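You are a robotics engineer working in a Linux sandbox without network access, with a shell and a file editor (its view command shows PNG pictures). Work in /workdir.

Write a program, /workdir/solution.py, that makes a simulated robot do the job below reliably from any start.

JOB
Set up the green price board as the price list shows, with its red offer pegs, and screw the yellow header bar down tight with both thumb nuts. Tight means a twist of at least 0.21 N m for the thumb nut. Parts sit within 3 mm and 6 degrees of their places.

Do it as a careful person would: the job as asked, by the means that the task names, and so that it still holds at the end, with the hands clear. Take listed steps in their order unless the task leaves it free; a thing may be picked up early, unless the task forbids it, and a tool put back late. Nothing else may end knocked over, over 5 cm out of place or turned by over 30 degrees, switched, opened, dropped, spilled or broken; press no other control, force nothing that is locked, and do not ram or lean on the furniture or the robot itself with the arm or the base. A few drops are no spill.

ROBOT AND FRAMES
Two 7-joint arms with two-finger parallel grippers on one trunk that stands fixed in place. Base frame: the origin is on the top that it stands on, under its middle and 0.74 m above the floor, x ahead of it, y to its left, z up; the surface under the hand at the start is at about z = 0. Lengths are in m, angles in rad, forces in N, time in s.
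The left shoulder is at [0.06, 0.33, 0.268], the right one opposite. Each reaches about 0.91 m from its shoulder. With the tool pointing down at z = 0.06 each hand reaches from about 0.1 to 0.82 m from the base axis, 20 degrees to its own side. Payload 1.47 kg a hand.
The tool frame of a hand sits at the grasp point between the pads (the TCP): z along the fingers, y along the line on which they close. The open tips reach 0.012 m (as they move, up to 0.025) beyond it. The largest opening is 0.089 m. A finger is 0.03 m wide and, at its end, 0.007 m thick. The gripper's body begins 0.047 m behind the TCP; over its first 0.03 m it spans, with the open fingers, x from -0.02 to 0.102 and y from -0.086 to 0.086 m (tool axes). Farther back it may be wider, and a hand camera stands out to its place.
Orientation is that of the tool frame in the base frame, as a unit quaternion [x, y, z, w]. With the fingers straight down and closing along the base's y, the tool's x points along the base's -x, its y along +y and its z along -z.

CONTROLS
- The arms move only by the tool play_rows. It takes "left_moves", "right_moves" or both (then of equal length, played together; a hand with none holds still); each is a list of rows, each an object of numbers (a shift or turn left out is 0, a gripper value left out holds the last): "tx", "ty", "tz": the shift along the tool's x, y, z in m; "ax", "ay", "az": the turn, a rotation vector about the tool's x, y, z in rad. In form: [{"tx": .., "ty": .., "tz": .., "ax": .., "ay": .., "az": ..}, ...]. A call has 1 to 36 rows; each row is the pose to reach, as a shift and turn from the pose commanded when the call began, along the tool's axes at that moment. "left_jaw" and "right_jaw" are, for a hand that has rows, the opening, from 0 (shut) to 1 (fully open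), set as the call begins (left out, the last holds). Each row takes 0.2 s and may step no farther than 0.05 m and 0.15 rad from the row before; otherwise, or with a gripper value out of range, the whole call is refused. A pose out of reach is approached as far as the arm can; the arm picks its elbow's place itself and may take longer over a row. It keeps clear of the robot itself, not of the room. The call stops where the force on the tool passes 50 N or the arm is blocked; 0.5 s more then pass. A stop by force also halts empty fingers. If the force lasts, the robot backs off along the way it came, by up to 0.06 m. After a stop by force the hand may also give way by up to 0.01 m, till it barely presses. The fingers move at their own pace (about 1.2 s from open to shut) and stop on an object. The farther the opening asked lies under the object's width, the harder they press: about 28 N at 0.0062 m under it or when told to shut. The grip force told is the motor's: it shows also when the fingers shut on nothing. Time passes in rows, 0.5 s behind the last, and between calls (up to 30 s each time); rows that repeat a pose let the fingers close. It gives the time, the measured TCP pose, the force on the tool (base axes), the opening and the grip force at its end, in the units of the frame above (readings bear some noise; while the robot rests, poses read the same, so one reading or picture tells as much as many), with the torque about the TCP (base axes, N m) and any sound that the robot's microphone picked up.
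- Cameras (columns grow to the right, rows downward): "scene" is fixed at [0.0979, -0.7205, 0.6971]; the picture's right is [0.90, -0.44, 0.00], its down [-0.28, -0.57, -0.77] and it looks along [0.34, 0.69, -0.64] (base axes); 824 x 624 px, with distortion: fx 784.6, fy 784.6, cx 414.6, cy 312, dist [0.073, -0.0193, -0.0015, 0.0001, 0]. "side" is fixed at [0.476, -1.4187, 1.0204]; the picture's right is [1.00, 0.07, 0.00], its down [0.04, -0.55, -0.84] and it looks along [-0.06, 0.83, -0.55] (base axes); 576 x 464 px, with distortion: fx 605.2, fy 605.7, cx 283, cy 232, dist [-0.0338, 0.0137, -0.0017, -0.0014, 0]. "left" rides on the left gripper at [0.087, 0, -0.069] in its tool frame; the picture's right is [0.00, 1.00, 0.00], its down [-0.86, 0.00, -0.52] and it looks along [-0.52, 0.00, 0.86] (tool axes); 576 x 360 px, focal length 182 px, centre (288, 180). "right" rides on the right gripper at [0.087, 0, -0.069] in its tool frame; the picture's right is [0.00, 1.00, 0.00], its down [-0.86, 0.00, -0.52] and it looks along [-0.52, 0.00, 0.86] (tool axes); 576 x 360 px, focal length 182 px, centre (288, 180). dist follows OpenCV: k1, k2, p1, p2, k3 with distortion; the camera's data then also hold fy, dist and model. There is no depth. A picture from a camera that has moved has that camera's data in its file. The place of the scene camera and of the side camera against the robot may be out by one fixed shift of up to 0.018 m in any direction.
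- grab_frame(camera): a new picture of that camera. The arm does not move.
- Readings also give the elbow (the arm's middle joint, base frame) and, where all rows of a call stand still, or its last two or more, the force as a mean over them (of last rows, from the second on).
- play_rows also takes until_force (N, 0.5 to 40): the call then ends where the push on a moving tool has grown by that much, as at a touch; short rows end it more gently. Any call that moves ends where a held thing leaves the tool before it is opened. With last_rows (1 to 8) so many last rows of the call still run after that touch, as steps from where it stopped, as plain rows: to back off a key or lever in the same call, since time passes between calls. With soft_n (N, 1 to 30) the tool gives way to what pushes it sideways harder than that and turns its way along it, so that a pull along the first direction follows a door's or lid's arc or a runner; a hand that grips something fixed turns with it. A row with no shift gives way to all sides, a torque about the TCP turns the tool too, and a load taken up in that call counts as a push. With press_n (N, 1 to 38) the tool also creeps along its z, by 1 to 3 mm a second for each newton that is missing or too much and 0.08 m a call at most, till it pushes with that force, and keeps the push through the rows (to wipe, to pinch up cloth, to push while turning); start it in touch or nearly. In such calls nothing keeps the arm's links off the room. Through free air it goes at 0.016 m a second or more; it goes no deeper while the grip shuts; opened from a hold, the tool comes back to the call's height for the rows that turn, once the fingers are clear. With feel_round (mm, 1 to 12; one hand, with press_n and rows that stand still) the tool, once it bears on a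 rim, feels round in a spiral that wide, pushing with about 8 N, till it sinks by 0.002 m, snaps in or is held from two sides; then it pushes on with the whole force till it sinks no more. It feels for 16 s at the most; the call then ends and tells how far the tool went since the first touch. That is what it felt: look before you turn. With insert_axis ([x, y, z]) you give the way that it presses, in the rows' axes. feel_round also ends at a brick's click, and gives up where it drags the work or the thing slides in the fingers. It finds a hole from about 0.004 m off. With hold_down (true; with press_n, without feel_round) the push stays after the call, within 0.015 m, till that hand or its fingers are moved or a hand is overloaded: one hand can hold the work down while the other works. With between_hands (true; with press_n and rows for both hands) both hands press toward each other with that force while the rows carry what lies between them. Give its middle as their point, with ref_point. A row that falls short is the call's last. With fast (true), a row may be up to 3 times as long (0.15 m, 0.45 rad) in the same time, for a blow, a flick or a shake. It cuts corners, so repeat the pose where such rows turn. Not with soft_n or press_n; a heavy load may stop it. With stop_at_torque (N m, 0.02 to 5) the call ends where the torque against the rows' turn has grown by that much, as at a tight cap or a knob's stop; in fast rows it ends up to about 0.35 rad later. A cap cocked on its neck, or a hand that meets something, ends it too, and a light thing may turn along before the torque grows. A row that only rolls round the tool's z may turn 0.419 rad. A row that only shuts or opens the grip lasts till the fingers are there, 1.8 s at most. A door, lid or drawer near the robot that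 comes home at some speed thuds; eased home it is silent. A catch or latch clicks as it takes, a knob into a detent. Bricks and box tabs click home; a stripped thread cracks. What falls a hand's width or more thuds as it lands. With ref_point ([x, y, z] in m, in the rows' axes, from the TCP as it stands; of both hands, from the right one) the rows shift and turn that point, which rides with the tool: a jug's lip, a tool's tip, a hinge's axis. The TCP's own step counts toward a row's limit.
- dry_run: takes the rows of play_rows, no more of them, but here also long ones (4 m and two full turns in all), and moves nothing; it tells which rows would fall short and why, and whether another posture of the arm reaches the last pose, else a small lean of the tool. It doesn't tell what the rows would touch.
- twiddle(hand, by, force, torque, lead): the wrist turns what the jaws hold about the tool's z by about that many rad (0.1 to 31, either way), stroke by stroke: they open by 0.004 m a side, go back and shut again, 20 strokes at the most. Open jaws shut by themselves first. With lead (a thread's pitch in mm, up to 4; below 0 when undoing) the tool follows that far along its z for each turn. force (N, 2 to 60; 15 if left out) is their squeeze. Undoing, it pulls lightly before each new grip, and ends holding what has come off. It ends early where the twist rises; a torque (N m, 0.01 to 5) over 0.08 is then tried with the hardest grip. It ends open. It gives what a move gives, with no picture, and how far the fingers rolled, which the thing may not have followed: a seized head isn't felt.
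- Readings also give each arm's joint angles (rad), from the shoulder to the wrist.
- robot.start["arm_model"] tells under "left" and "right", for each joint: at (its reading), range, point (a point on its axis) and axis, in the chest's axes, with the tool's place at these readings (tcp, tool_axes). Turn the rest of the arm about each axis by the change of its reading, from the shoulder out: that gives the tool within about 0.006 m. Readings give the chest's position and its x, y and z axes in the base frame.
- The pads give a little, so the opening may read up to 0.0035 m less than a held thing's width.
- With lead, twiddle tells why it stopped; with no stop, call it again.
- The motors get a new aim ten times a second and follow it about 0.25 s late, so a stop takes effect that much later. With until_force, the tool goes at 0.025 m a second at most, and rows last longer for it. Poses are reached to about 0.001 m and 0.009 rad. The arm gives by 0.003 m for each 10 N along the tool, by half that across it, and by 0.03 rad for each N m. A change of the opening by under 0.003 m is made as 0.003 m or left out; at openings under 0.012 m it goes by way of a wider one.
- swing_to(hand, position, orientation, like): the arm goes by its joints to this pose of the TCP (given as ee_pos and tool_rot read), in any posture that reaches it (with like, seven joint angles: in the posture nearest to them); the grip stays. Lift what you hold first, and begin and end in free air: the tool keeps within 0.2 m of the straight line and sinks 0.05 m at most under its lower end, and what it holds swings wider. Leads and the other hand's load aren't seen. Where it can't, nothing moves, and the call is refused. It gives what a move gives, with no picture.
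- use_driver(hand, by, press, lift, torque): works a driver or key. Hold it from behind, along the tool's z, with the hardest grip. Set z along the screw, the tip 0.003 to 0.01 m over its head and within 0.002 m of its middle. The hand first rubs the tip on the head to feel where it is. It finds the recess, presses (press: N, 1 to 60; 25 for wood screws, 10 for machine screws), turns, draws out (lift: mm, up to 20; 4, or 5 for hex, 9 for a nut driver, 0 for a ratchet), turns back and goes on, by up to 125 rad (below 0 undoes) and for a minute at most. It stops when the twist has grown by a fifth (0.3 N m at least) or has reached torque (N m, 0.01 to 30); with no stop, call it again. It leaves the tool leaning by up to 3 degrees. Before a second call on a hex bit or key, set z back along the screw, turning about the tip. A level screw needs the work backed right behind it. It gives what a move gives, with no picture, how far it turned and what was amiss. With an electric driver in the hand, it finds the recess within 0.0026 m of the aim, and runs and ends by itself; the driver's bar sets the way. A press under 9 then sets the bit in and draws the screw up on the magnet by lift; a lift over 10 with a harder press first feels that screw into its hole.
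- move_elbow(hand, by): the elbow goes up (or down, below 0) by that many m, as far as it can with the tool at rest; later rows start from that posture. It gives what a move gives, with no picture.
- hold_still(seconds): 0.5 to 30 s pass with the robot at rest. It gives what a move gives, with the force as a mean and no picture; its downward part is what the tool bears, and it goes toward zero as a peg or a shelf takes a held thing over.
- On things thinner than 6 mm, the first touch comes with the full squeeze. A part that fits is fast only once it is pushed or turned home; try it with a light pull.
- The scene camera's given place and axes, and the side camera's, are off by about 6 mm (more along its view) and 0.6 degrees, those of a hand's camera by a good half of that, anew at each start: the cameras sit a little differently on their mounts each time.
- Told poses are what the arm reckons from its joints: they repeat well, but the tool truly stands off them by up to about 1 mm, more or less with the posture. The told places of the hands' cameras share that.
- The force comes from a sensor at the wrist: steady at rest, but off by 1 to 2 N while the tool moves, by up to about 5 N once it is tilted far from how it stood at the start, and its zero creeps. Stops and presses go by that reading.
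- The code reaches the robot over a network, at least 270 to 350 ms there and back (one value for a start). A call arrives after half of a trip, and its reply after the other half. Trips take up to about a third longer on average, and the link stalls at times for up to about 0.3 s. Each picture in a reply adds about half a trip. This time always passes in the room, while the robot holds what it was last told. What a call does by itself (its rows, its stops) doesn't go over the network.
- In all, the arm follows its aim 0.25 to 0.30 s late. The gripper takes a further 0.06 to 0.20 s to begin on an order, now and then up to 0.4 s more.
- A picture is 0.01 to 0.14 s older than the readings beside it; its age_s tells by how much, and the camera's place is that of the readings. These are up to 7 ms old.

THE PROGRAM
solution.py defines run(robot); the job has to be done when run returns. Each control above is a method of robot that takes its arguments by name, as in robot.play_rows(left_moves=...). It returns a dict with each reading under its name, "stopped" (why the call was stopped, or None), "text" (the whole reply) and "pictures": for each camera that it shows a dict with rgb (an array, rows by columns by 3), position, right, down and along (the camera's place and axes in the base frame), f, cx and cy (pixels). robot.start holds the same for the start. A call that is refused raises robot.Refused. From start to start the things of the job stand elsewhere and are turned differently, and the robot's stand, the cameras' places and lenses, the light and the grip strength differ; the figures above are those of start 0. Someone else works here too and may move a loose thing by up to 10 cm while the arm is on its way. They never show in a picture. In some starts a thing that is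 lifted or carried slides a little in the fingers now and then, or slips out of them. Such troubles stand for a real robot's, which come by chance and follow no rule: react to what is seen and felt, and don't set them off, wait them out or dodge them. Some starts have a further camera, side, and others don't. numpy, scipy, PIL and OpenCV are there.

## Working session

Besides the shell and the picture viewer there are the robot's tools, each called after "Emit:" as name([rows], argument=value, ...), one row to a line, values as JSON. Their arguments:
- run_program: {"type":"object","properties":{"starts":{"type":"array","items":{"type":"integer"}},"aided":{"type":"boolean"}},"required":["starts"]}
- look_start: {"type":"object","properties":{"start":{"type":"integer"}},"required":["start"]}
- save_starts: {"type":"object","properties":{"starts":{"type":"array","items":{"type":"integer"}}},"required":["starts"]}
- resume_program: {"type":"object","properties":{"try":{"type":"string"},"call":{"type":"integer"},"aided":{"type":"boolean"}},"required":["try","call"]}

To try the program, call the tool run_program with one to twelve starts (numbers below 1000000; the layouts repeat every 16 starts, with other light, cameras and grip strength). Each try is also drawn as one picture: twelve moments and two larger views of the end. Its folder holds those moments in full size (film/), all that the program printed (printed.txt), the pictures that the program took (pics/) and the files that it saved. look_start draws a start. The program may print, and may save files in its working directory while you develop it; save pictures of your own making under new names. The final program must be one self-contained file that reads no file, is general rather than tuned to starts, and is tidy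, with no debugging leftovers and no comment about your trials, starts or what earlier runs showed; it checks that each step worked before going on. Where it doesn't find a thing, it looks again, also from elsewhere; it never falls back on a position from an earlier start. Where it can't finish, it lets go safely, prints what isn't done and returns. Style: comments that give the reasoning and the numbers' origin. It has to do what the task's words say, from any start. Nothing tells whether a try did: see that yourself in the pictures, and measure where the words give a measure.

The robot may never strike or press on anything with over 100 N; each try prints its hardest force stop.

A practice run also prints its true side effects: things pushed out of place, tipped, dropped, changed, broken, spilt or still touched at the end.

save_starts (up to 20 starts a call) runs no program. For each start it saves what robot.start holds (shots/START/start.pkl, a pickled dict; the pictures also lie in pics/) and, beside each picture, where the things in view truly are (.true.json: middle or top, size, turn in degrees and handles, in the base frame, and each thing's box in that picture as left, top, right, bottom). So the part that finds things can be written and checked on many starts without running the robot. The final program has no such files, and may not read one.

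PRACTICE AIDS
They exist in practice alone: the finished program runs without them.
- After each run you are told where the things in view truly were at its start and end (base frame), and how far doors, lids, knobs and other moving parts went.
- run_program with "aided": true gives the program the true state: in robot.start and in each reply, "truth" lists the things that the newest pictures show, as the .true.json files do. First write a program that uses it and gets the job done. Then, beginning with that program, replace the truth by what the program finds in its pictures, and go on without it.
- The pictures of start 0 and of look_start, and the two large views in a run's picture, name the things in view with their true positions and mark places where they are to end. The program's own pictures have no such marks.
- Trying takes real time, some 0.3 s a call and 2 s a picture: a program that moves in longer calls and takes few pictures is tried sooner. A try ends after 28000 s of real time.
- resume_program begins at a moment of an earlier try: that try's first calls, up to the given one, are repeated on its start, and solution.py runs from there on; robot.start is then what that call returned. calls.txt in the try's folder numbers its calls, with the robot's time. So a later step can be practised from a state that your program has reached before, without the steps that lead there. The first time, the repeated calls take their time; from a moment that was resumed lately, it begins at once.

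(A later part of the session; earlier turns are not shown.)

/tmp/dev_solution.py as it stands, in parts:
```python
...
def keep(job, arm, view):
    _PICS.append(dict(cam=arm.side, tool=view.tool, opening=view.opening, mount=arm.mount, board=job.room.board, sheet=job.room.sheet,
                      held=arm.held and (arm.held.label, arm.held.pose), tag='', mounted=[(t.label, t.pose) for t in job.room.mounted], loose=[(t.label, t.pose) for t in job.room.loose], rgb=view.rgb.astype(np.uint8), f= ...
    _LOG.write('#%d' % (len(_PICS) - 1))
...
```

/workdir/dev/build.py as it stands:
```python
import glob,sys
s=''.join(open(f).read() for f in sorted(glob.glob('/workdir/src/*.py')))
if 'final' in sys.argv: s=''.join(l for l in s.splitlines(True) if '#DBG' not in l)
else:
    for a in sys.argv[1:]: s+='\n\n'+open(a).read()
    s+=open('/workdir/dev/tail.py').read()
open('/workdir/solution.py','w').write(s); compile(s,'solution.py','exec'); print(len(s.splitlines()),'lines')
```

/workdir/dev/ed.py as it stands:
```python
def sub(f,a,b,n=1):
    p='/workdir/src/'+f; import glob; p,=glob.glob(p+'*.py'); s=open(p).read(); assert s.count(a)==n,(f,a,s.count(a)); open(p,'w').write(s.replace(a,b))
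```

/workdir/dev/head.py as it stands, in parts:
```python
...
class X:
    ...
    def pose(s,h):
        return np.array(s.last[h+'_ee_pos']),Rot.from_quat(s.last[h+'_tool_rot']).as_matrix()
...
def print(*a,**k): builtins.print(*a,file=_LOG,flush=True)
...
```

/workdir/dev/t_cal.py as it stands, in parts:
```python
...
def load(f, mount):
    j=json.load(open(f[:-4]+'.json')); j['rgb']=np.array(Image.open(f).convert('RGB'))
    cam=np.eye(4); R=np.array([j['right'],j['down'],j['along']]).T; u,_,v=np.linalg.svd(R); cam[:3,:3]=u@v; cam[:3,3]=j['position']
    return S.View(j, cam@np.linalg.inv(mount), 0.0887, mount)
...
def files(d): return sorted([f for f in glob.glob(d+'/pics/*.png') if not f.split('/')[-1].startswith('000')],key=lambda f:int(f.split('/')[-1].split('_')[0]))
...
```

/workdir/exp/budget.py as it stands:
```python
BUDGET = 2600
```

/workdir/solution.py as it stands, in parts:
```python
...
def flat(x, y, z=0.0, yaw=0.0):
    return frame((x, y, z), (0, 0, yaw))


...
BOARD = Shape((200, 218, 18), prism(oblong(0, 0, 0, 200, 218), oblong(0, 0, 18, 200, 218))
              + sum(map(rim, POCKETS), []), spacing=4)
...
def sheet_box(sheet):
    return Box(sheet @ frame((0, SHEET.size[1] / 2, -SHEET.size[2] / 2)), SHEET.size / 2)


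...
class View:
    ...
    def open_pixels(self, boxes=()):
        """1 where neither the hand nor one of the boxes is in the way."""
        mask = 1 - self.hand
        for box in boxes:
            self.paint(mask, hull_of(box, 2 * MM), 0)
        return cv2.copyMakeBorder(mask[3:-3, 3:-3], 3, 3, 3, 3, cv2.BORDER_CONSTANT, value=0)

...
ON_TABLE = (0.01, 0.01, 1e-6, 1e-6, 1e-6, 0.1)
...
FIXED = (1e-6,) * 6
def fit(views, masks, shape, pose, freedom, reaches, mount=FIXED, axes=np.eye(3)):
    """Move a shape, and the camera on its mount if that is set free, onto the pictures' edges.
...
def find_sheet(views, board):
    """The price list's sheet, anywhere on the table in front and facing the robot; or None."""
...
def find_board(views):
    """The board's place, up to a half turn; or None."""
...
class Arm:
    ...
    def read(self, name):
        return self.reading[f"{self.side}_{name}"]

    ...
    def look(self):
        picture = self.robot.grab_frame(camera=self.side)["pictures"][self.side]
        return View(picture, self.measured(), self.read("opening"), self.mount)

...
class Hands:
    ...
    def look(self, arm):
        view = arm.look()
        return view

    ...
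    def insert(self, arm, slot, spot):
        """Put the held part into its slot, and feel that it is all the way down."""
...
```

```bash
cd /workdir; python - <<'EOF'
import sys; sys.path.insert(0,'/workdir/dev')
from ed import sub
sub('30','''    """The board's place, up to a half turn; or None."""''','''    """The board's place, or None. It is nearly square, so its outline leaves quarter turns open."""''')
sub('30','''def fit_board(views, rough, blockers, mount=FIXED):
    """Of the ways round that the board may lie, the one whose pockets match."""
    masks = [view.open_pixels(blockers) for view in views]
    fits = [fit(views, masks, BOARD, rough @ flat(0, 0, 0, turn), ON_TABLE, (14, 8, 5, 3, 2, 1.2), mount)
            for turn in (0, np.pi)]
''','''def ways_round(rough):
    return [rough @ flat(0, 0, 0, quarter * np.pi / 2) for quarter in range(4)]


def fit_board(views, rough, blockers, mount=FIXED):
    """Of the ways round that the board may lie, the one whose pockets match."""
    masks = [view.open_pixels(blockers) for view in views]
    fits = [fit(views, masks, BOARD, pose, ON_TABLE, (14, 8, 5, 3, 2, 1.2), mount) for pose in ways_round(rough)]
''')
sub('80','''            room.board = rough @ flat(0, 0, 0, np.pi * (rough[:3, 0] @ room.board[:3, 0] < 0))
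''','''            room.board = max(ways_round(rough), key=lambda pose: pose[:3, 0] @ room.board[:3, 0])
''')
EOF
python dev/build.py final; diff dev/solution_042.py solution.py
cat > dev/t_cal2.py <<'EOF'
import sys; sys.path.insert(0,'/workdir/dev')
from t_cal import *
import time
def go(fs,a,b,c,tag):
    high=[load(f,M) for f in fs[a:b]]; near=[load(f,M) for f in fs[b:c]]
    board=S.find_board(high); sheet=S.find_sheet(high,board)
    masks=[v.open_pixels([S.sheet_box(sheet)]) for v in near]
    fits=[S.fit(near,masks,S.BOARD,p,S.ON_TABLE,(14,8,5,3,2,1.2),(0.004,)*6) for p in S.ways_round(board)]
    f=max(fits,key=lambda f:f.support)
    print(tag,len(near),' '.join('%.2f'%f.support for f in fits),np.round(f.pose[:2,3],4),'%.1f'%np.degrees(np.arctan2(f.pose[1,0],f.pose[0,0])),'rough off %.1f'%(1e3*np.linalg.norm(f.pose[:2,3]-board[:2,3])),flush=True)
fs=files('/workdir/runs/042_start80')
for a,b,c in ((0,6,10),(10,16,20),(20,26,31)): go(fs,a,b,c,'80')
for d in sorted(glob.glob('/workdir/runs/042_*'))[1:]+sorted(glob.glob('/workdir/runs/038_*'))+sorted(glob.glob('/workdir/runs/04[01]_*')):
    fs=files(d)
    if len(fs)<12: print(d,'few'); continue
    z=[json.load(open(f[:-4]+'.json'))['position'][2] for f in fs[:16]]
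    b=next(i for i,h in enumerate(z) if h<0.34); c=b
    while 'right' in fs[c]: c+=1
    go(fs,0,b,c,d.split('/')[-1])
EOF
time python dev/t_cal2.py
```

```text
2251 lines
509c509
<     """The board's place, up to a half turn; or None."""
---
>     """The board's place, or None. It is nearly square, so its outline leaves quarter turns open."""
521a522,525
> def ways_round(rough):
>     return [rough @ flat(0, 0, 0, quarter * np.pi / 2) for quarter in range(4)]
> 
> 
525,526c529
<     fits = [fit(views, masks, BOARD, rough @ flat(0, 0, 0, turn), ON_TABLE, (14, 8, 5, 3, 2, 1.2), mount)
<             for turn in (0, np.pi)]
---
>     fits = [fit(views, masks, BOARD, pose, ON_TABLE, (14, 8, 5, 3, 2, 1.2), mount) for pose in ways_round(rough)]
1939c1942
<             room.board = rough @ flat(0, 0, 0, np.pi * (rough[:3, 0] @ room.board[:3, 0] < 0))
---
>             room.board = max(ways_round(rough), key=lambda pose: pose[:3, 0] @ room.board[:3, 0])
80 4 0.42 0.51 0.46 0.97 [0.3879 0.0275] 82.8 rough off 8.2
80 4 0.39 0.52 0.43 0.98 [0.388  0.0274] 82.8 rough off 8.3
80 5 0.97 0.39 0.51 0.39 [0.3878 0.0275] 82.8 rough off 1.5
042_start81 5 0.47 0.35 0.98 0.33 [0.3483 0.1887] -90.2 rough off 1.7
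042_start82 4 0.63 0.47 0.98 0.50 [0.4007 0.0127] -170.9 rough off 3.2
042_start83 5 0.51 0.44 0.96 0.41 [0.2558 0.013 ] -78.1 rough off 1.7
042_start84 5 0.44 0.32 0.87 0.34 [ 0.3083 -0.002 ] -89.2 rough off 2.5
042_start85 4 0.46 0.37 0.96 0.33 [0.3968 0.0046] -89.3 rough off 2.8
042_start86 4 0.40 0.29 0.91 0.26 [0.3926 0.0384] -86.5 rough off 1.6
042_start87 3 0.43 0.28 0.96 0.32 [ 0.3989 -0.0873] -85.1 rough off 4.3
042_start88 5 0.97 0.29 0.44 0.30 [0.2856 0.0222] 5.5 rough off 1.8
042_start89 6 0.45 0.26 0.97 0.27 [0.2855 0.1279] -79.4 rough off 0.6
038_start64 4 0.89 0.28 0.42 0.30 [0.3869 0.0261] 82.9 rough off 2.0
038_start65 5 0.50 0.37 0.99 0.36 [0.3471 0.1884] -90.3 rough off 4.0
038_start68 5 0.51 0.38 0.99 0.38 [ 0.3104 -0.0015] -89.3 rough off 4.0
038_start69 4 0.42 0.29 0.96 0.26 [0.3973 0.0053] -89.3 rough off 5.6
038_start70 4 0.48 0.39 0.93 0.39 [0.3929 0.0383] -86.6 rough off 2.7
038_start71 3 0.39 0.28 0.92 0.33 [ 0.3985 -0.0881] -85.0 rough off 3.2
038_start74 5 0.48 0.28 0.96 0.28 [ 0.3471 -0.0567] -92.6 rough off 0.4
038_start76 5 0.98 0.37 0.46 0.36 [0.3514 0.0185] 93.1 rough off 1.2
038_start78 4 0.50 0.33 0.98 0.35 [ 0.3896 -0.0038] -93.0 rough off 3.8
038_start79 4 0.52 0.36 0.97 0.36 [0.3782 0.0248] -170.0 rough off 2.1
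040_start65 5 0.51 0.36 0.99 0.35 [0.3471 0.1884] -90.4 rough off 3.9
040_start66 4 0.46 0.29 0.97 0.34 [0.4005 0.0125] -171.1 rough off 4.0
040_start71 3 0.40 0.29 0.90 0.33 [ 0.3985 -0.0882] -85.0 rough off 3.3
040_start73 6 0.47 0.28 0.98 0.30 [0.2865 0.1284] -79.5 rough off 1.1
040_start74 5 0.48 0.36 0.96 0.38 [ 0.347  -0.0567] -92.6 rough off 1.5
040_start77 5 0.44 0.16 0.95 0.22 [0.3525 0.1742] -6.0 rough off 6.4
041_start108 5 0.98 0.40 0.49 0.40 [0.3484 0.0209] 93.4 rough off 2.1
041_start109 5 0.60 0.50 0.99 0.52 [0.3521 0.1731] -6.0 rough off 2.0
041_start112 4 0.94 0.42 0.53 0.41 [0.3868 0.0275] 82.9 rough off 4.3
041_start114 4 0.48 0.37 0.96 0.33 [0.4004 0.013 ] -171.1 rough off 0.6
041_start66 4 0.45 0.32 0.95 0.33 [0.4005 0.0126] -171.0 rough off 4.0
041_start77 5 0.44 0.21 0.95 0.24 [0.3525 0.1742] -6.1 rough off 5.5
real	4m45.218s
user	3m46.564s
sys	1m6.191s
```

```bash
cd /workdir; sed -n 1440,1545p solution.py; sed -n 1576,1806p solution.py
```

```text
        cores, depths, steps = [6 * MM] * 2, (4, 2, 0), 2
    elif shape in LETTERING:
        cores, depths, steps = [13 * MM] * 2, (4, 1, -2, -5, -8), 4
    else:
        cores, depths, steps = (shape.size[2] - 4 * MM, shape.neck + 4 * MM), (6, 4, 2, 1, 0), 12
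    # The bar can be gripped across only, but anywhere along it; and to get a finger in between
    # it and the price list, the hand has to lean sideways.
    alongs, leans = ((0, -0.035, 0.035, -0.065, 0.065, -0.09, 0.09), (0, -0.12, 0.12)) if shape is BAR else ([0], [0])
    for along, yaw, tilt, lean in itertools.product(alongs, np.arange(steps) * 2 * np.pi / steps,
                                                    np.arange(24) * np.pi / 12, leans):
        centred = tool_pose(along, 0, cores[int(np.cos(tilt) < 0)], yaw, tilt)
        width = np.abs(centred[:2, 1]) @ shape.size[:2] if shape in LETTERING else shape.size[0]
        resting = rolled(shape, rest, centred)
        slants = np.array([thing.pose[2, :3], resting[2, :3]]) @ centred[:3, :3]
        if (np.abs(slants[:, 1]) < (0.75, 0.05)).all() and slants[:, 2].max() < -0.4:
            hand = np.vstack([hand_points(width), hand_points(width + SPARE)])
            grips = []
            for x, depth in itertools.product(range(-10, 11, 2), depths):
                pose = frame(centred[:3, 3], (lean, 0, 0)) @ frame(turn=turn_of(centred))
                pose = pose @ frame((x * MM, 0, depth * MM)) @ behind_tips(width)
                drop = max(0, 1.5 * MM - place(resting @ pose, hand)[:, 2].min())
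                flaw = 0.1 * abs(x) + 0.2 * (depths[0] - depth) + drop / MM + 30 * abs(along) + 15 * abs(lean)
                if drop < MOST_DROP and place(thing.pose @ pose, hand)[:, 2].min() > 2 * MM:
                    grips.append(Grip(pose, width, flaw))
            yield from itertools.islice((grip for grip in sorted(grips, key=lambda each: each.flaw)
                                         if room.clearance(place(thing.pose @ grip.pose, hand), boxes) > 0.5 * MM), 1)


def off_table(pose, width):
    """A pose at which to let go, raised a little if the fingers would else touch the table."""
    return lifted(pose, np.clip(1.5 * MM - place(pose, hand_points(width))[:, 2].min(), 0, MOST_DROP))


def clear_of(pose):
    """The pose from which the tool comes to a grasp: back along the fingers, and HOVER higher."""
    back = pose @ frame((0, 0, -0.04))
    return lifted(back, pose[2, 3] + HOVER - back[2, 3])


# --------------------------------------------------------------------------------------
# Looking, picking up, putting in and screwing down
# --------------------------------------------------------------------------------------

class Hands:
    """The two arms at work in the room, one at a time."""

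    def __init__(self, robot):
        self.arms = [Arm(robot, "left"), Arm(robot, "right")]
        self.room = Room(self.arms)
        self.active = None

    def use(self, arm):
        if self.active is not None and (self.active is not arm or arm.twisted()):
            self.park(self.active)
        self.active = arm

    def park(self, arm):
        """High up beside its own shoulder, where it is out of the other arm's way."""
        while not any(self.go(arm, tool_pose(x, arm.sign * 0.5, 0.35, -arm.sign * np.pi / 4)) for x in (0.23, 0.28)):
            if not arm.trail:
                raise Trouble(f"the {arm.side} arm found no way out")
            way = arm.trail.pop()[::-1]
            arm.follow(np.vstack([line(arm.aim, way[0]), way]))
        if arm.twisted():
            arm.untwist()
        arm.resting, arm.trail = arm.joints(), []
        if arm is self.active:
            self.active = None

    def go(self, arm, goal, opening=None):
        """Travel through free air. False if there is no way."""
        if opening is not None and opening < arm.read("opening") - 0.01:
            arm.set_opening(opening)
        span = max(opening or 0, arm.read("opening"))
        poses = next(filter(arm.can_follow, itertools.islice(self.room.clear_routes(arm, goal, span), 5)), None)
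        if poses is None:
            return False
        # Where the pictures have not shown the air to be free, the hand feels its way.
        crowded = [self.room.judge(arm, pose[None], span, arm.held)[1] > 0 for pose in poses]
        for wary, stretch in itertools.groupby(zip(crowded, poses), key=lambda each: each[0]):
            way = np.array([arm.aim] + [pose for _, pose in stretch])
            if not arm.follow(way[1:], opening=opening, **{"until_force": 10} if wary else {}):
                arm.follow(way[:length(way[:, :3, 3] - arm.aim[:3, 3]).argmin() + 1][::-1])
                raise Blocked(f"the {arm.side} arm did not get through")
            arm.trail.append(way)
        if arm.raise_elbow():
            arm.move(goal)
        return True

    def look(self, arm):
        view = arm.look()
        return view

    def look_from(self, arm, poses):
        """A picture from the first of the poses that is in the clear; or None."""
        for pose in poses:
            room, crowding = self.room.judge(arm, pose[None], FULL_OPENING)
            if room > 0.008 and crowding == 0:
                self.use(arm)
                if self.go(arm, pose, FULL_OPENING):
                    return self.look(arm)

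    def arms_for(self, point):
        """Both arms, the one first that has a point nearer to the middle of its reach."""
        return sorted(self.arms, key=lambda arm: abs(length(arm.base - point[:2]) - 0.4) - 0.1 * (arm is self.active))

                return
        raise BoardTrouble("the board is not where it was")

    def close_on(self, arm, grasp, width):
        """Come down to a grasp and shut the fingers; if they find no such width, back off again."""
        found = arm.move(grasp, until_force=8) and arm.set_opening(0)
        # The pads give by up to 3.5 mm.
        if -3.5 * MM < found - width < 2 * MM:
            return True
        arm.set_opening(max(width, found) + SPARE)
        arm.move(clear_of(grasp))
        return False

    def pick(self, arm, thing, grip):
        """Take a part that has just been seen from above, and lift it."""
        grasp = thing.pose @ grip.pose
        way = line(clear_of(grasp), grasp)
        if self.room.judge(arm, way, grip.width + SPARE, ignore=thing)[0] < -LEEWAY or not arm.can_follow(way):
            raise Blocked(f"the fingers do not fit round the {thing.label}")
        arm.move(way[0])
        self.room.loose.remove(thing)
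        if not self.close_on(arm, grasp, grip.width):
            self.room.lost.append(thing)
            raise Trouble(f"the fingers did not close on the {thing.label}")
        # The pads centre the part between them and square it up, but leave the rest as it was.
        held = inv(grip.pose)
        held[[0, 2], 3] = (inv(arm.measured()) @ thing.pose)[[0, 2], 3]
        arm.take_up(Thing(thing.label, thing.shape, held))
        arm.move(clear_of(grasp))

    def measure_hold(self, arm, view):
        """Find the part between the pads, where it may have slid or swung."""
        held, tips = arm.held.carried(view.tool), view.tool @ inv(behind_tips(view.opening))
        # The camera looks between the fingers, so they hide nothing of what they hold.
        masks = [view.open_pixels()]
        view.paint(masks[0], hull_of(held.box(), 10 * MM))

        def best_fit(shifts, slides, swings, freedom):
            starts = [tips @ frame((x, 0, z), (0, swing, 0)) @ inv(tips) @ held.pose
                      for x, z, swing in box_corners(shifts, slides, swings)]
            best = max((fit([view], masks, held.shape, pose, freedom, (4, 3, 2, 1.2), axes=view.tool[:3, :3])
                        for pose in starts), key=lambda each: each.support)
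            if len(shifts) > 1:
                # Judged by its size alone, a part shows 1 % farther from the camera than it is.
                best.pose[:3, 3] += 0.01 * (view.eye - best.pose[:3, 3])
            return best

        # One picture tells depth and tilt poorly, so a slide or a swing is believed only if it is
        # plain, or if the part would else have had to move sideways. A knob's outline fits many
        # poses; but it is held on its axis, so all it can do is slide straight down.
        found = fit([view], masks, held.shape, held.pose, freedom_of(held.shape), (3, 2, 1.2))
        doubt = 0.08 if gap(found.pose, held.pose)[0] < 1.5 * MM else -0.1
        if isinstance(held.shape, Knob):
            slid = swung = best_fit([0], (0, 0.003, 0.006), [0], (1e-6, 0.001, 0.01) + FIXED[3:])
        else:
            slid, swung = (best_fit((-0.005, 0, 0.005), (0, 0.005, 0.01), swings,
                                    (0.01, 0.001, 0.01, 0.003, give, 0.01))
                           for swings, give in (([0], 0.01), ((-0.3, -0.15, 0.15, 0.3), 0.2)))
        slide, tilted = held.pose[2, 3] - slid.pose[2, 3], swung.pose[:3, 2] @ held.pose[:3, 2] < np.cos(0.05)
        if tilted and swung.support > max(found.support, slid.support) + 0.15:
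            found = swung
        elif slid.support > found.support + doubt and (1.2 * MM < slide < 7.5 * MM or found.support < 0.5):
            found = slid
        if found.support < 0.5:
            raise Trouble(f"the {held.label} is not in the hand as it should be")
        arm.held.pose = inv(view.tool) @ found.pose

    def hover(self, arm, spot):
        """Bring the held part above a spot on the board; returns the tool's pose that puts it there."""
        def goal():
            return self.room.board @ spot @ inv(arm.held.pose)

        if not self.go(arm, lifted(goal(), HOVER + 0.005 - spot[2, 3])):
            raise Trouble(f"there is no way to the place of the {arm.held.label}")
        view = self.look(arm)
        self.refit_board([view], arm.held.carried(view.tool))
        self.measure_hold(arm, view)
        if self.room.judge(arm, lifted(goal(), MM)[None], view.opening)[0] < -LEEWAY:
            raise Trouble(f"the fingers do not fit at the place of the {arm.held.label}")
        # Seen aslant, the pockets' rims show 0.6 mm nearer to the camera than the parts feel them.
        return goal() @ frame((-0.6 * MM, 0, 0))

    def lower(self, arm, goal, margin):
        """Go down until something is touched, slowly from a margin above the goal on."""
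        above = lifted(goal, margin)
        arm.follow(np.vstack([line(arm.aim, above), line(above, lifted(goal, -2 * MM), 3 * MM)]), until_force=4)

    def insert(self, arm, slot, spot):
        """Put the held part into its slot, and feel that it is all the way down."""
        rim = slot.entry - spot[2, 3]
        for _ in range(3):
            goal = self.hover(arm, spot)
            self.lower(arm, goal, rim + 6 * MM)
            arm.stay(5, press_n=6)
            for feel in (2, 3, None):
                height = arm.measured()[2, 3] - goal[2, 3]
                # A part that seems only nearly down may still sit on the rim, so it is felt round first.
                if height < (2 * MM if feel else slot.slack):
                    return
                if height > rim + 5 * MM:
                    raise BoardTrouble(f"something is in the way of the {slot.label}")
                if feel:
                    arm.stay(2, press_n=8, feel_round=feel)
            arm.move(lifted(arm.aim, rim + 0.02 - height))
        raise BoardTrouble(f"the {slot.label} does not go into its place")

    def let_go(self, arm):
        arm.held = None
        arm.set_opening(arm.read("opening") + SPARE)
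        arm.move(clear_of(arm.aim))

    def set_down(self, arm, pose, anyhow=False):
        """Stand or lay the held part on the table. False if there is no way there."""
        goal = off_table(pose @ inv(arm.held.pose), arm.read("opening"))
        if not self.go(arm, clear_of(goal)):
            return False
        self.lower(arm, goal, 0.012)
        # An early touch means that something stands there, or that the part is not held as thought.
        thing = Thing(arm.held.label, arm.held.shape, squared(arm.held.shape, pose), seen_from=1.0)
        early = arm.measured()[2, 3] - goal[2, 3] > 6 * MM
        if early and not anyhow:
            self.room.bumps.append(Box(thing.box().pose, thing.box().half + 0.02))
            arm.move(clear_of(goal))
            return False
        (self.room.lost if early else self.room.loose).append(thing)
        self.let_go(arm)
        return True

    def pass_on(self, giver, taker, pose, grip):
        """Hold a part out at a pose in the air, for the other hand to take. False if there is no way there."""
        if not self.go(giver, pose @ inv(giver.held.pose)):
            return False
        giver.resting = giver.joints()
        grasp, back = giver.measured() @ giver.held.pose @ grip.pose, frame((0, 0, -0.08))
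        taken = (self.go(taker, grasp @ back, grip.width + 3 * SPARE) and taker.can_follow(line(taker.aim, grasp))
                 and taker.move(grasp, until_force=6) and abs(taker.set_opening(0) - grip.width) < 3.5 * MM)
        if taken:
            taker.take_up(Thing(giver.held.label, giver.held.shape, inv(grip.pose)))
            giver.held, taker.resting = None, taker.joints()
        empty, self.active = (giver, taker) if taken else (taker, giver)
        empty.set_opening(empty.read("opening") + 2 * SPARE)
        empty.move(empty.aim @ back)
        self.park(empty)
        if not taken:
            raise Trouble(f"the {taker.side} hand could not take over")
        return True

    def stroke_range(self, arm):
        """How far the tool can roll from where it is, back (below 0) and forth."""
        ends = []
        for way in (-0.15, 0.15):
            poses = np.array([arm.aim @ flat(0, 0, 0, way * k) for k in range(1, 22)])
            count = next((k for k, pose in enumerate(poses)
                          if self.room.judge(arm, pose[None], NUT.size[0] + SPARE)[0] < 0
                          or abs(arm.joints()[6] + arm.roll_sense() * way * (k + 1)) > 2.8), len(poses))
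            while count and not arm.can_follow(poses[:count]):
                count = max(0, count - 3)
            ends.append(way * count)
        return ends

    def screw_down(self, arm):
        """Turn the nut between the open fingers down its stud, stroke by stroke, and tighten it."""
        home = arm.aim
        back, forth = self.stroke_range(arm)
        if forth - back < 1.2:
            raise Trouble("there is no room to turn the nut")

        def regrip():
            """Wind back and grip anew; returns the sensor's reading of no twist."""
            arm.set_opening(NUT.size[0] + SPARE)
            arm.roll(-((yaw_of(home) - yaw_of(arm.aim) - back + 0.3) % (2 * np.pi) - 0.3))
            arm.move(tool_pose(*home[:3, 3], yaw_of(arm.aim)))
            zero = arm.read("ft_torque")[2]
            if abs(arm.set_opening(0) - NUT.size[0]) > 4 * MM:
                raise Trouble("the nut is not between the fingers")
            return zero

        def twist_up_to(wanted):
            """Turn by small steps over two of the nut's twelve corners; returns the greatest twist."""
            zero, most = regrip(), 0
            for _ in range(30):
                arm.roll(0.04)
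                most = max(most, arm.read("ft_torque")[2] - zero)
                if most >= wanted:
                    break
            return most

        # The nut has 7.5 mm to go, six turns of the usual 1.25 mm thread. The hand follows it with
        # a light push, and turns slowly because a stop takes effect 0.25 s late.
        wanted = list(TWISTS)
        for _ in range(int(9 * 2 * np.pi / (forth - back)) + 2 + len(TWISTS)):
            regrip()
            free = arm.roll(forth - back, 0.12, press_n=2, stop_at_torque=0.12)
            twist = 0 if free else twist_up_to(wanted[0])
            if twist >= wanted[0]:
                print(f"A thumb nut is tightened to {twist:.2f} N m.")
                return
            if twist > 0.18:
                wanted = wanted[1:] or wanted
        raise Trouble("the nut does not come tight")


# --------------------------------------------------------------------------------------
# The job
# --------------------------------------------------------------------------------------

# A place to fill: spot is the part's pose in the board's frame, entry the height at which its
# foot meets the rim or the stud's tip, slack how far above the spot it may come to rest.
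Slot = namedtuple("Slot", "label shape spot entry slack")

# With a slot, target is the part's pose on the board; without, a place on the table to regrip it.
# With neither, the part is to be turned over by way of the other hand.
Plan = namedtuple("Plan", "cost arm thing grip slot target")

THREAD = 7.5 * MM  # a nut slides down its stud to this height above the bar before the thread takes


def slots_for(wanted):
    """The list's four steps, in their order."""
    blocks, pegs = [], []
    for label, x, y in wanted:
        shape = PEG if label == "peg" else NUMBER if label.isdigit() else NAME
        slot = Slot(label, shape, flat(x * MM, y * MM, POCKET_FLOOR), BOARD_TOP, 2 * MM)
        (pegs if shape is PEG else blocks).append(slot)
    bar = Slot("bar", BAR, flat(0, STUDS[0][1] * MM, BOARD_TOP), STUD_TOP, 2 * MM)
    nuts = [Slot("nut", NUT, flat(x * MM, y * MM, BOARD_TOP + BAR.size[2] + THREAD), STUD_TOP, 3 * MM)
            for x, y in STUDS]
    return [blocks, pegs, [bar], nuts]


def cheapest(plans, count):
```

```bash
cd /workdir; grep -n "def look(self, arm)" -A5 src/70*.py; grep -n "self.look(" src/*.py exp/budget.py | head -20; python -m pyflakes solution.py 2>&1 | head; python - <<'EOF'
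import ast,re,collections
src=open('/workdir/solution.py').read(); t=ast.parse(src)
names=collections.Counter(re.findall(r'[A-Za-z_]\w*',src))
for n in ast.walk(t):
    if isinstance(n,(ast.FunctionDef,ast.ClassDef)) and names[n.name]<2 and not n.name.startswith('__'): print('unused def',n.name)
    if isinstance(n,ast.FunctionDef):
        st={x.id for x in ast.walk(n) if isinstance(x,ast.Name) and isinstance(x.ctx,ast.Store)}
        ld={x.id for x in ast.walk(n) if isinstance(x,ast.Name) and isinstance(x.ctx,ast.Load)}
        un=[v for v in st-ld if v!='_']; ua=[a.arg for a in n.args.args if a.arg not in ld and a.arg!='self']
        if un or ua: print(n.name,n.lineno,'unused',un,ua)
    for field in ('body','orelse'):
        b=getattr(n,field,None)
        if isinstance(b,list):
            for a,c in zip(b,b[1:]):
                if isinstance(a,ast.Assign) and isinstance(c,ast.Return) and isinstance(c.value,ast.Name) and len(a.targets)==1 and isinstance(a.targets[0],ast.Name) and a.targets[0].id==c.value.id: print('assign-return',a.lineno)
for n in t.body:
    if isinstance(n,ast.Assign):
        for x in ast.walk(n.targets[0]):
            if isinstance(x,ast.Name) and names[x.id]<2: print('unused const',x.id)
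attrs=collections.Counter(x.attr for x in ast.walk(t) if isinstance(x,ast.Attribute) and isinstance(x.ctx,ast.Load))
print('attrs never read',{x.attr for x in ast.walk(t) if isinstance(x,ast.Attribute) and isinstance(x.ctx,ast.Store) and not attrs[x.attr]})
EOF
sed -n 1,40p solution.py; grep -n "def clear_routes" -A45 solution.py; grep -n "def can_follow" -A25 solution.py
```

```text
146:    def look(self, arm):
147-        view = arm.look()
148-        keep(self, arm, view)  #DBG
149-        return view
150-
151-    def look_from(self, arm, poses):
src/70_hands.py:158:                    return self.look(arm)
src/70_hands.py:273:        view = self.look(arm)
src/80_job.py:325:        room.note(self.look(arm))
src/80_job.py:373:        self.refit_board([self.look(arm)], nut)
python3.13: No module named pyflakes
assign-return 1530
attrs never read set()
"""Set up the price board as the price list shows, and screw its header bar down.

Only the two hand cameras are used: they can be brought close, and be calibrated on the board.

1. Survey: find the board and the list, read the list, and find the parts and what else stands about.
2. Work through the list's steps: name and number blocks, offer pegs, header bar, thumb nuts. Each
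   part is seen again just before it is taken, measured in the hand over its place, put in by feel,
   and checked in pictures once its step is through. The nuts are turned till the wrist feels
   enough twist.
3. A part that was moved or has slipped is looked for, stood up or turned over if need be, and
   taken again.
"""

import contextlib
import itertools
from collections import namedtuple

import cv2
import numpy as np
from scipy import ndimage
from scipy.linalg import block_diag
from scipy.spatial.transform import Rotation

MM = 0.001
inv = np.linalg.inv


class Trouble(Exception):
    """A step did not work out."""


class BoardTrouble(Trouble):
    """The board, or what is on it, is not as it was last seen."""


class Blocked(Trouble):
    """An arm has met something on its way, or would."""


class Slipped(Trouble):
1370:    def clear_routes(self, arm, goal, opening):
1371-        """The ways to a goal that touch nothing known: the roomy and uncrowded ones first."""
1372-        room_there, allowed = self.judge(arm, goal[None], opening, arm.held)
1373-        if room_there < 0:
1374-            return
1375-        # The way out of a tight place can be no better than that place.
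1376-        room_here, crowding = self.judge(arm, arm.aim[None], opening, arm.held)
1377-        least, allowed = (min(0, room_here), max(allowed, crowding)) if room_here > -1 else (0, allowed)
1378-        others = []
1379-        for poses in self.routes(arm, goal):
1380-            room, crowding = self.judge(arm, poses[min(1, len(poses) - 1):], opening, arm.held)
1381-            if room >= max(least, min(5 * MM, room_here, room_there) - 0.5 * MM) and crowding <= allowed:
1382-                yield poses
1383-            elif room >= least:
1384-                others.append((crowding - room, poses))
1385-        yield from (poses for _, poses in sorted(others, key=lambda each: each[0]))
1386-
1387-
1388-# --------------------------------------------------------------------------------------
1389-# Grips
1390-# --------------------------------------------------------------------------------------
1391-
1392-# pose is the tool's in the part's frame; flaw counts against it when grips are compared.
1393-Grip = namedtuple("Grip", "pose width flaw")
1394-
1395-HOVER = 0.065  # lifts a held part's foot 2 cm above the studs and all that is on the board
1396-SPARE = 0.008  # the fingers come down this much wider than a part, and let go by as much
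1397-LEEWAY = 0.001  # a plan keeps this much room at least, which a closer look may use up
1398-MOST_DROP = 0.005  # leaning fingers may reach lower than the part, which is then let go this high at most
1399-
1400-# The twists (N m) to try for, one after the other. The first has a wide margin over the 0.21 that
1401-# are asked for, but a weak grip slips over the nut's corners from about 0.25 on.
1402-TWISTS = (0.30, 0.27, 0.24, 0.22)
1403-
1404-
1405-def behind_tips(width):
1406-    """From the fingertips back to the TCP."""
1407-    return frame((0, 0, -tip_reach(width)))
1408-
1409-
1410-def placing_grips(shape):
1411-    """Upright grips that fit between the rows, the fingertips 3 mm above the board at the end."""
1412-    tips, width = {PEG: 9.5, NUT: 5.0, BAR: 3.2}.get(shape, 10.2) * MM, shape.size[1]
1413-    yaws = (0, np.pi) if shape in LETTERING else np.arange(12) * np.pi / 6
1414-    return [Grip(tool_pose(0, 0, tips, yaw) @ behind_tips(width), width, 0) for yaw in yaws]
1415-
1150:    def can_follow(self, poses):
1151-        """Ask the robot itself, which knows its own body, whether it reaches all the poses."""
1152-        picked = poses[np.linspace(0, len(poses) - 1, min(len(poses), 20)).round().astype(int)]
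1153-        try:
1154-            reply = self.robot.dry_run(**{f"{self.side}_moves": self.rows(picked)})
1155-        except self.robot.Refused:
1156-            return False
1157-        return "fall short" not in reply["text"]
1158-
1159-    def raise_elbow(self):
1160-        """The collision model has the elbow right above the arm's line, its highest place."""
1161-        nominal = self.forward(self.inverse(self.aim[None])[0])[1][0, 3]
1162-        astray = length(nominal - self.forward(self.joints()[None])[1][0, 3]) > 0.04
1163-        if astray:
1164-            self.reading = self.robot.move_elbow(hand=self.side, by=0.3)
1165-        return astray
1166-
1167-    def twisted(self):
1168-        """Where two joint axes come into line, both joints may spin half a turn toward their ends."""
1169-        return np.abs(self.joints() - self.inverse(self.aim[None])[0][0])[:6].max() > np.pi / 2
1170-
1171-    def untwist(self):
1172-        """Go by the joints into the usual posture; the tool may swing out by 0.2 m on the way."""
1173-        goal, (usual,) = self.aim, self.inverse(self.aim[None])[0]
1174-        with contextlib.suppress(self.robot.Refused):  # then the arm works on as it is
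1175-            self.reading = self.robot.swing_to(hand=self.side, position=goal[:3, 3].tolist(), like=usual.tolist(),
```

View /workdir/runs/042_start89/film.png

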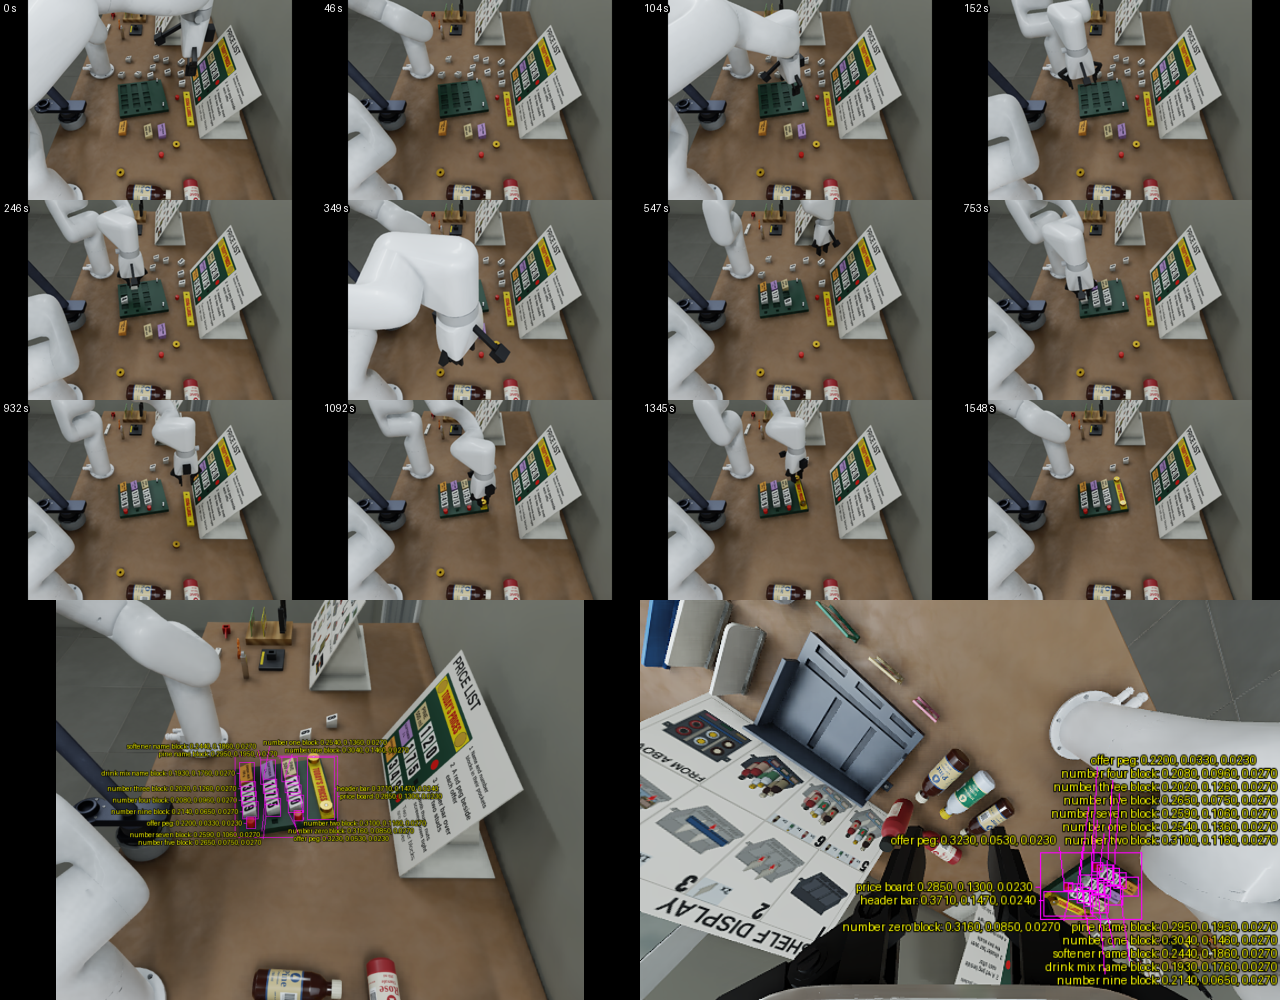

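```bash
cd /workdir; python - <<'EOF'
import sys; sys.path.insert(0,'/workdir/dev')
from ed import sub
sub('70','''    def look(self, arm):
        view = arm.look()
        keep(self, arm, view)  #DBG
        return view

''','')
sub('70','self.look(arm)','arm.look()',2)
sub('80','self.look(arm)','arm.look()',2)
EOF
python dev/build.py final; diff dev/solution_042.py solution.py; grep -n "\.look(" solution.py; python -c "
import importlib.util
s=importlib.util.spec_from_file_location('S','/workdir/solution.py'); m=importlib.util.module_from_spec(s); s.loader.exec_module(m); print('ok')"
```

```text
2247 lines
509c509
<     """The board's place, up to a half turn; or None."""
---
>     """The board's place, or None. It is nearly square, so its outline leaves quarter turns open."""
521a522,525
> def ways_round(rough):
>     return [rough @ flat(0, 0, 0, quarter * np.pi / 2) for quarter in range(4)]
> 
> 
525,526c529
<     fits = [fit(views, masks, BOARD, rough @ flat(0, 0, 0, turn), ON_TABLE, (14, 8, 5, 3, 2, 1.2), mount)
<             for turn in (0, np.pi)]
---
>     fits = [fit(views, masks, BOARD, pose, ON_TABLE, (14, 8, 5, 3, 2, 1.2), mount) for pose in ways_round(rough)]
1526,1529d1528
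<     def look(self, arm):
<         view = arm.look()
<         return view
< 
1537c1536
<                     return self.look(arm)
---
>                     return arm.look()
1647c1646
<         view = self.look(arm)
---
>         view = arm.look()
1939c1938
<             room.board = rough @ flat(0, 0, 0, np.pi * (rough[:3, 0] @ room.board[:3, 0] < 0))
---
>             room.board = max(ways_round(rough), key=lambda pose: pose[:3, 0] @ room.board[:3, 0])
2091c2090
<         room.note(self.look(arm))
---
>         room.note(arm.look())
2137c2136
<         self.refit_board([self.look(arm)], nut)
---
>         self.refit_board([arm.look()], nut)
1536:                    return arm.look()
1646:        view = arm.look()
2090:        room.note(arm.look())
2136:        self.refit_board([arm.look()], nut)
ok
```

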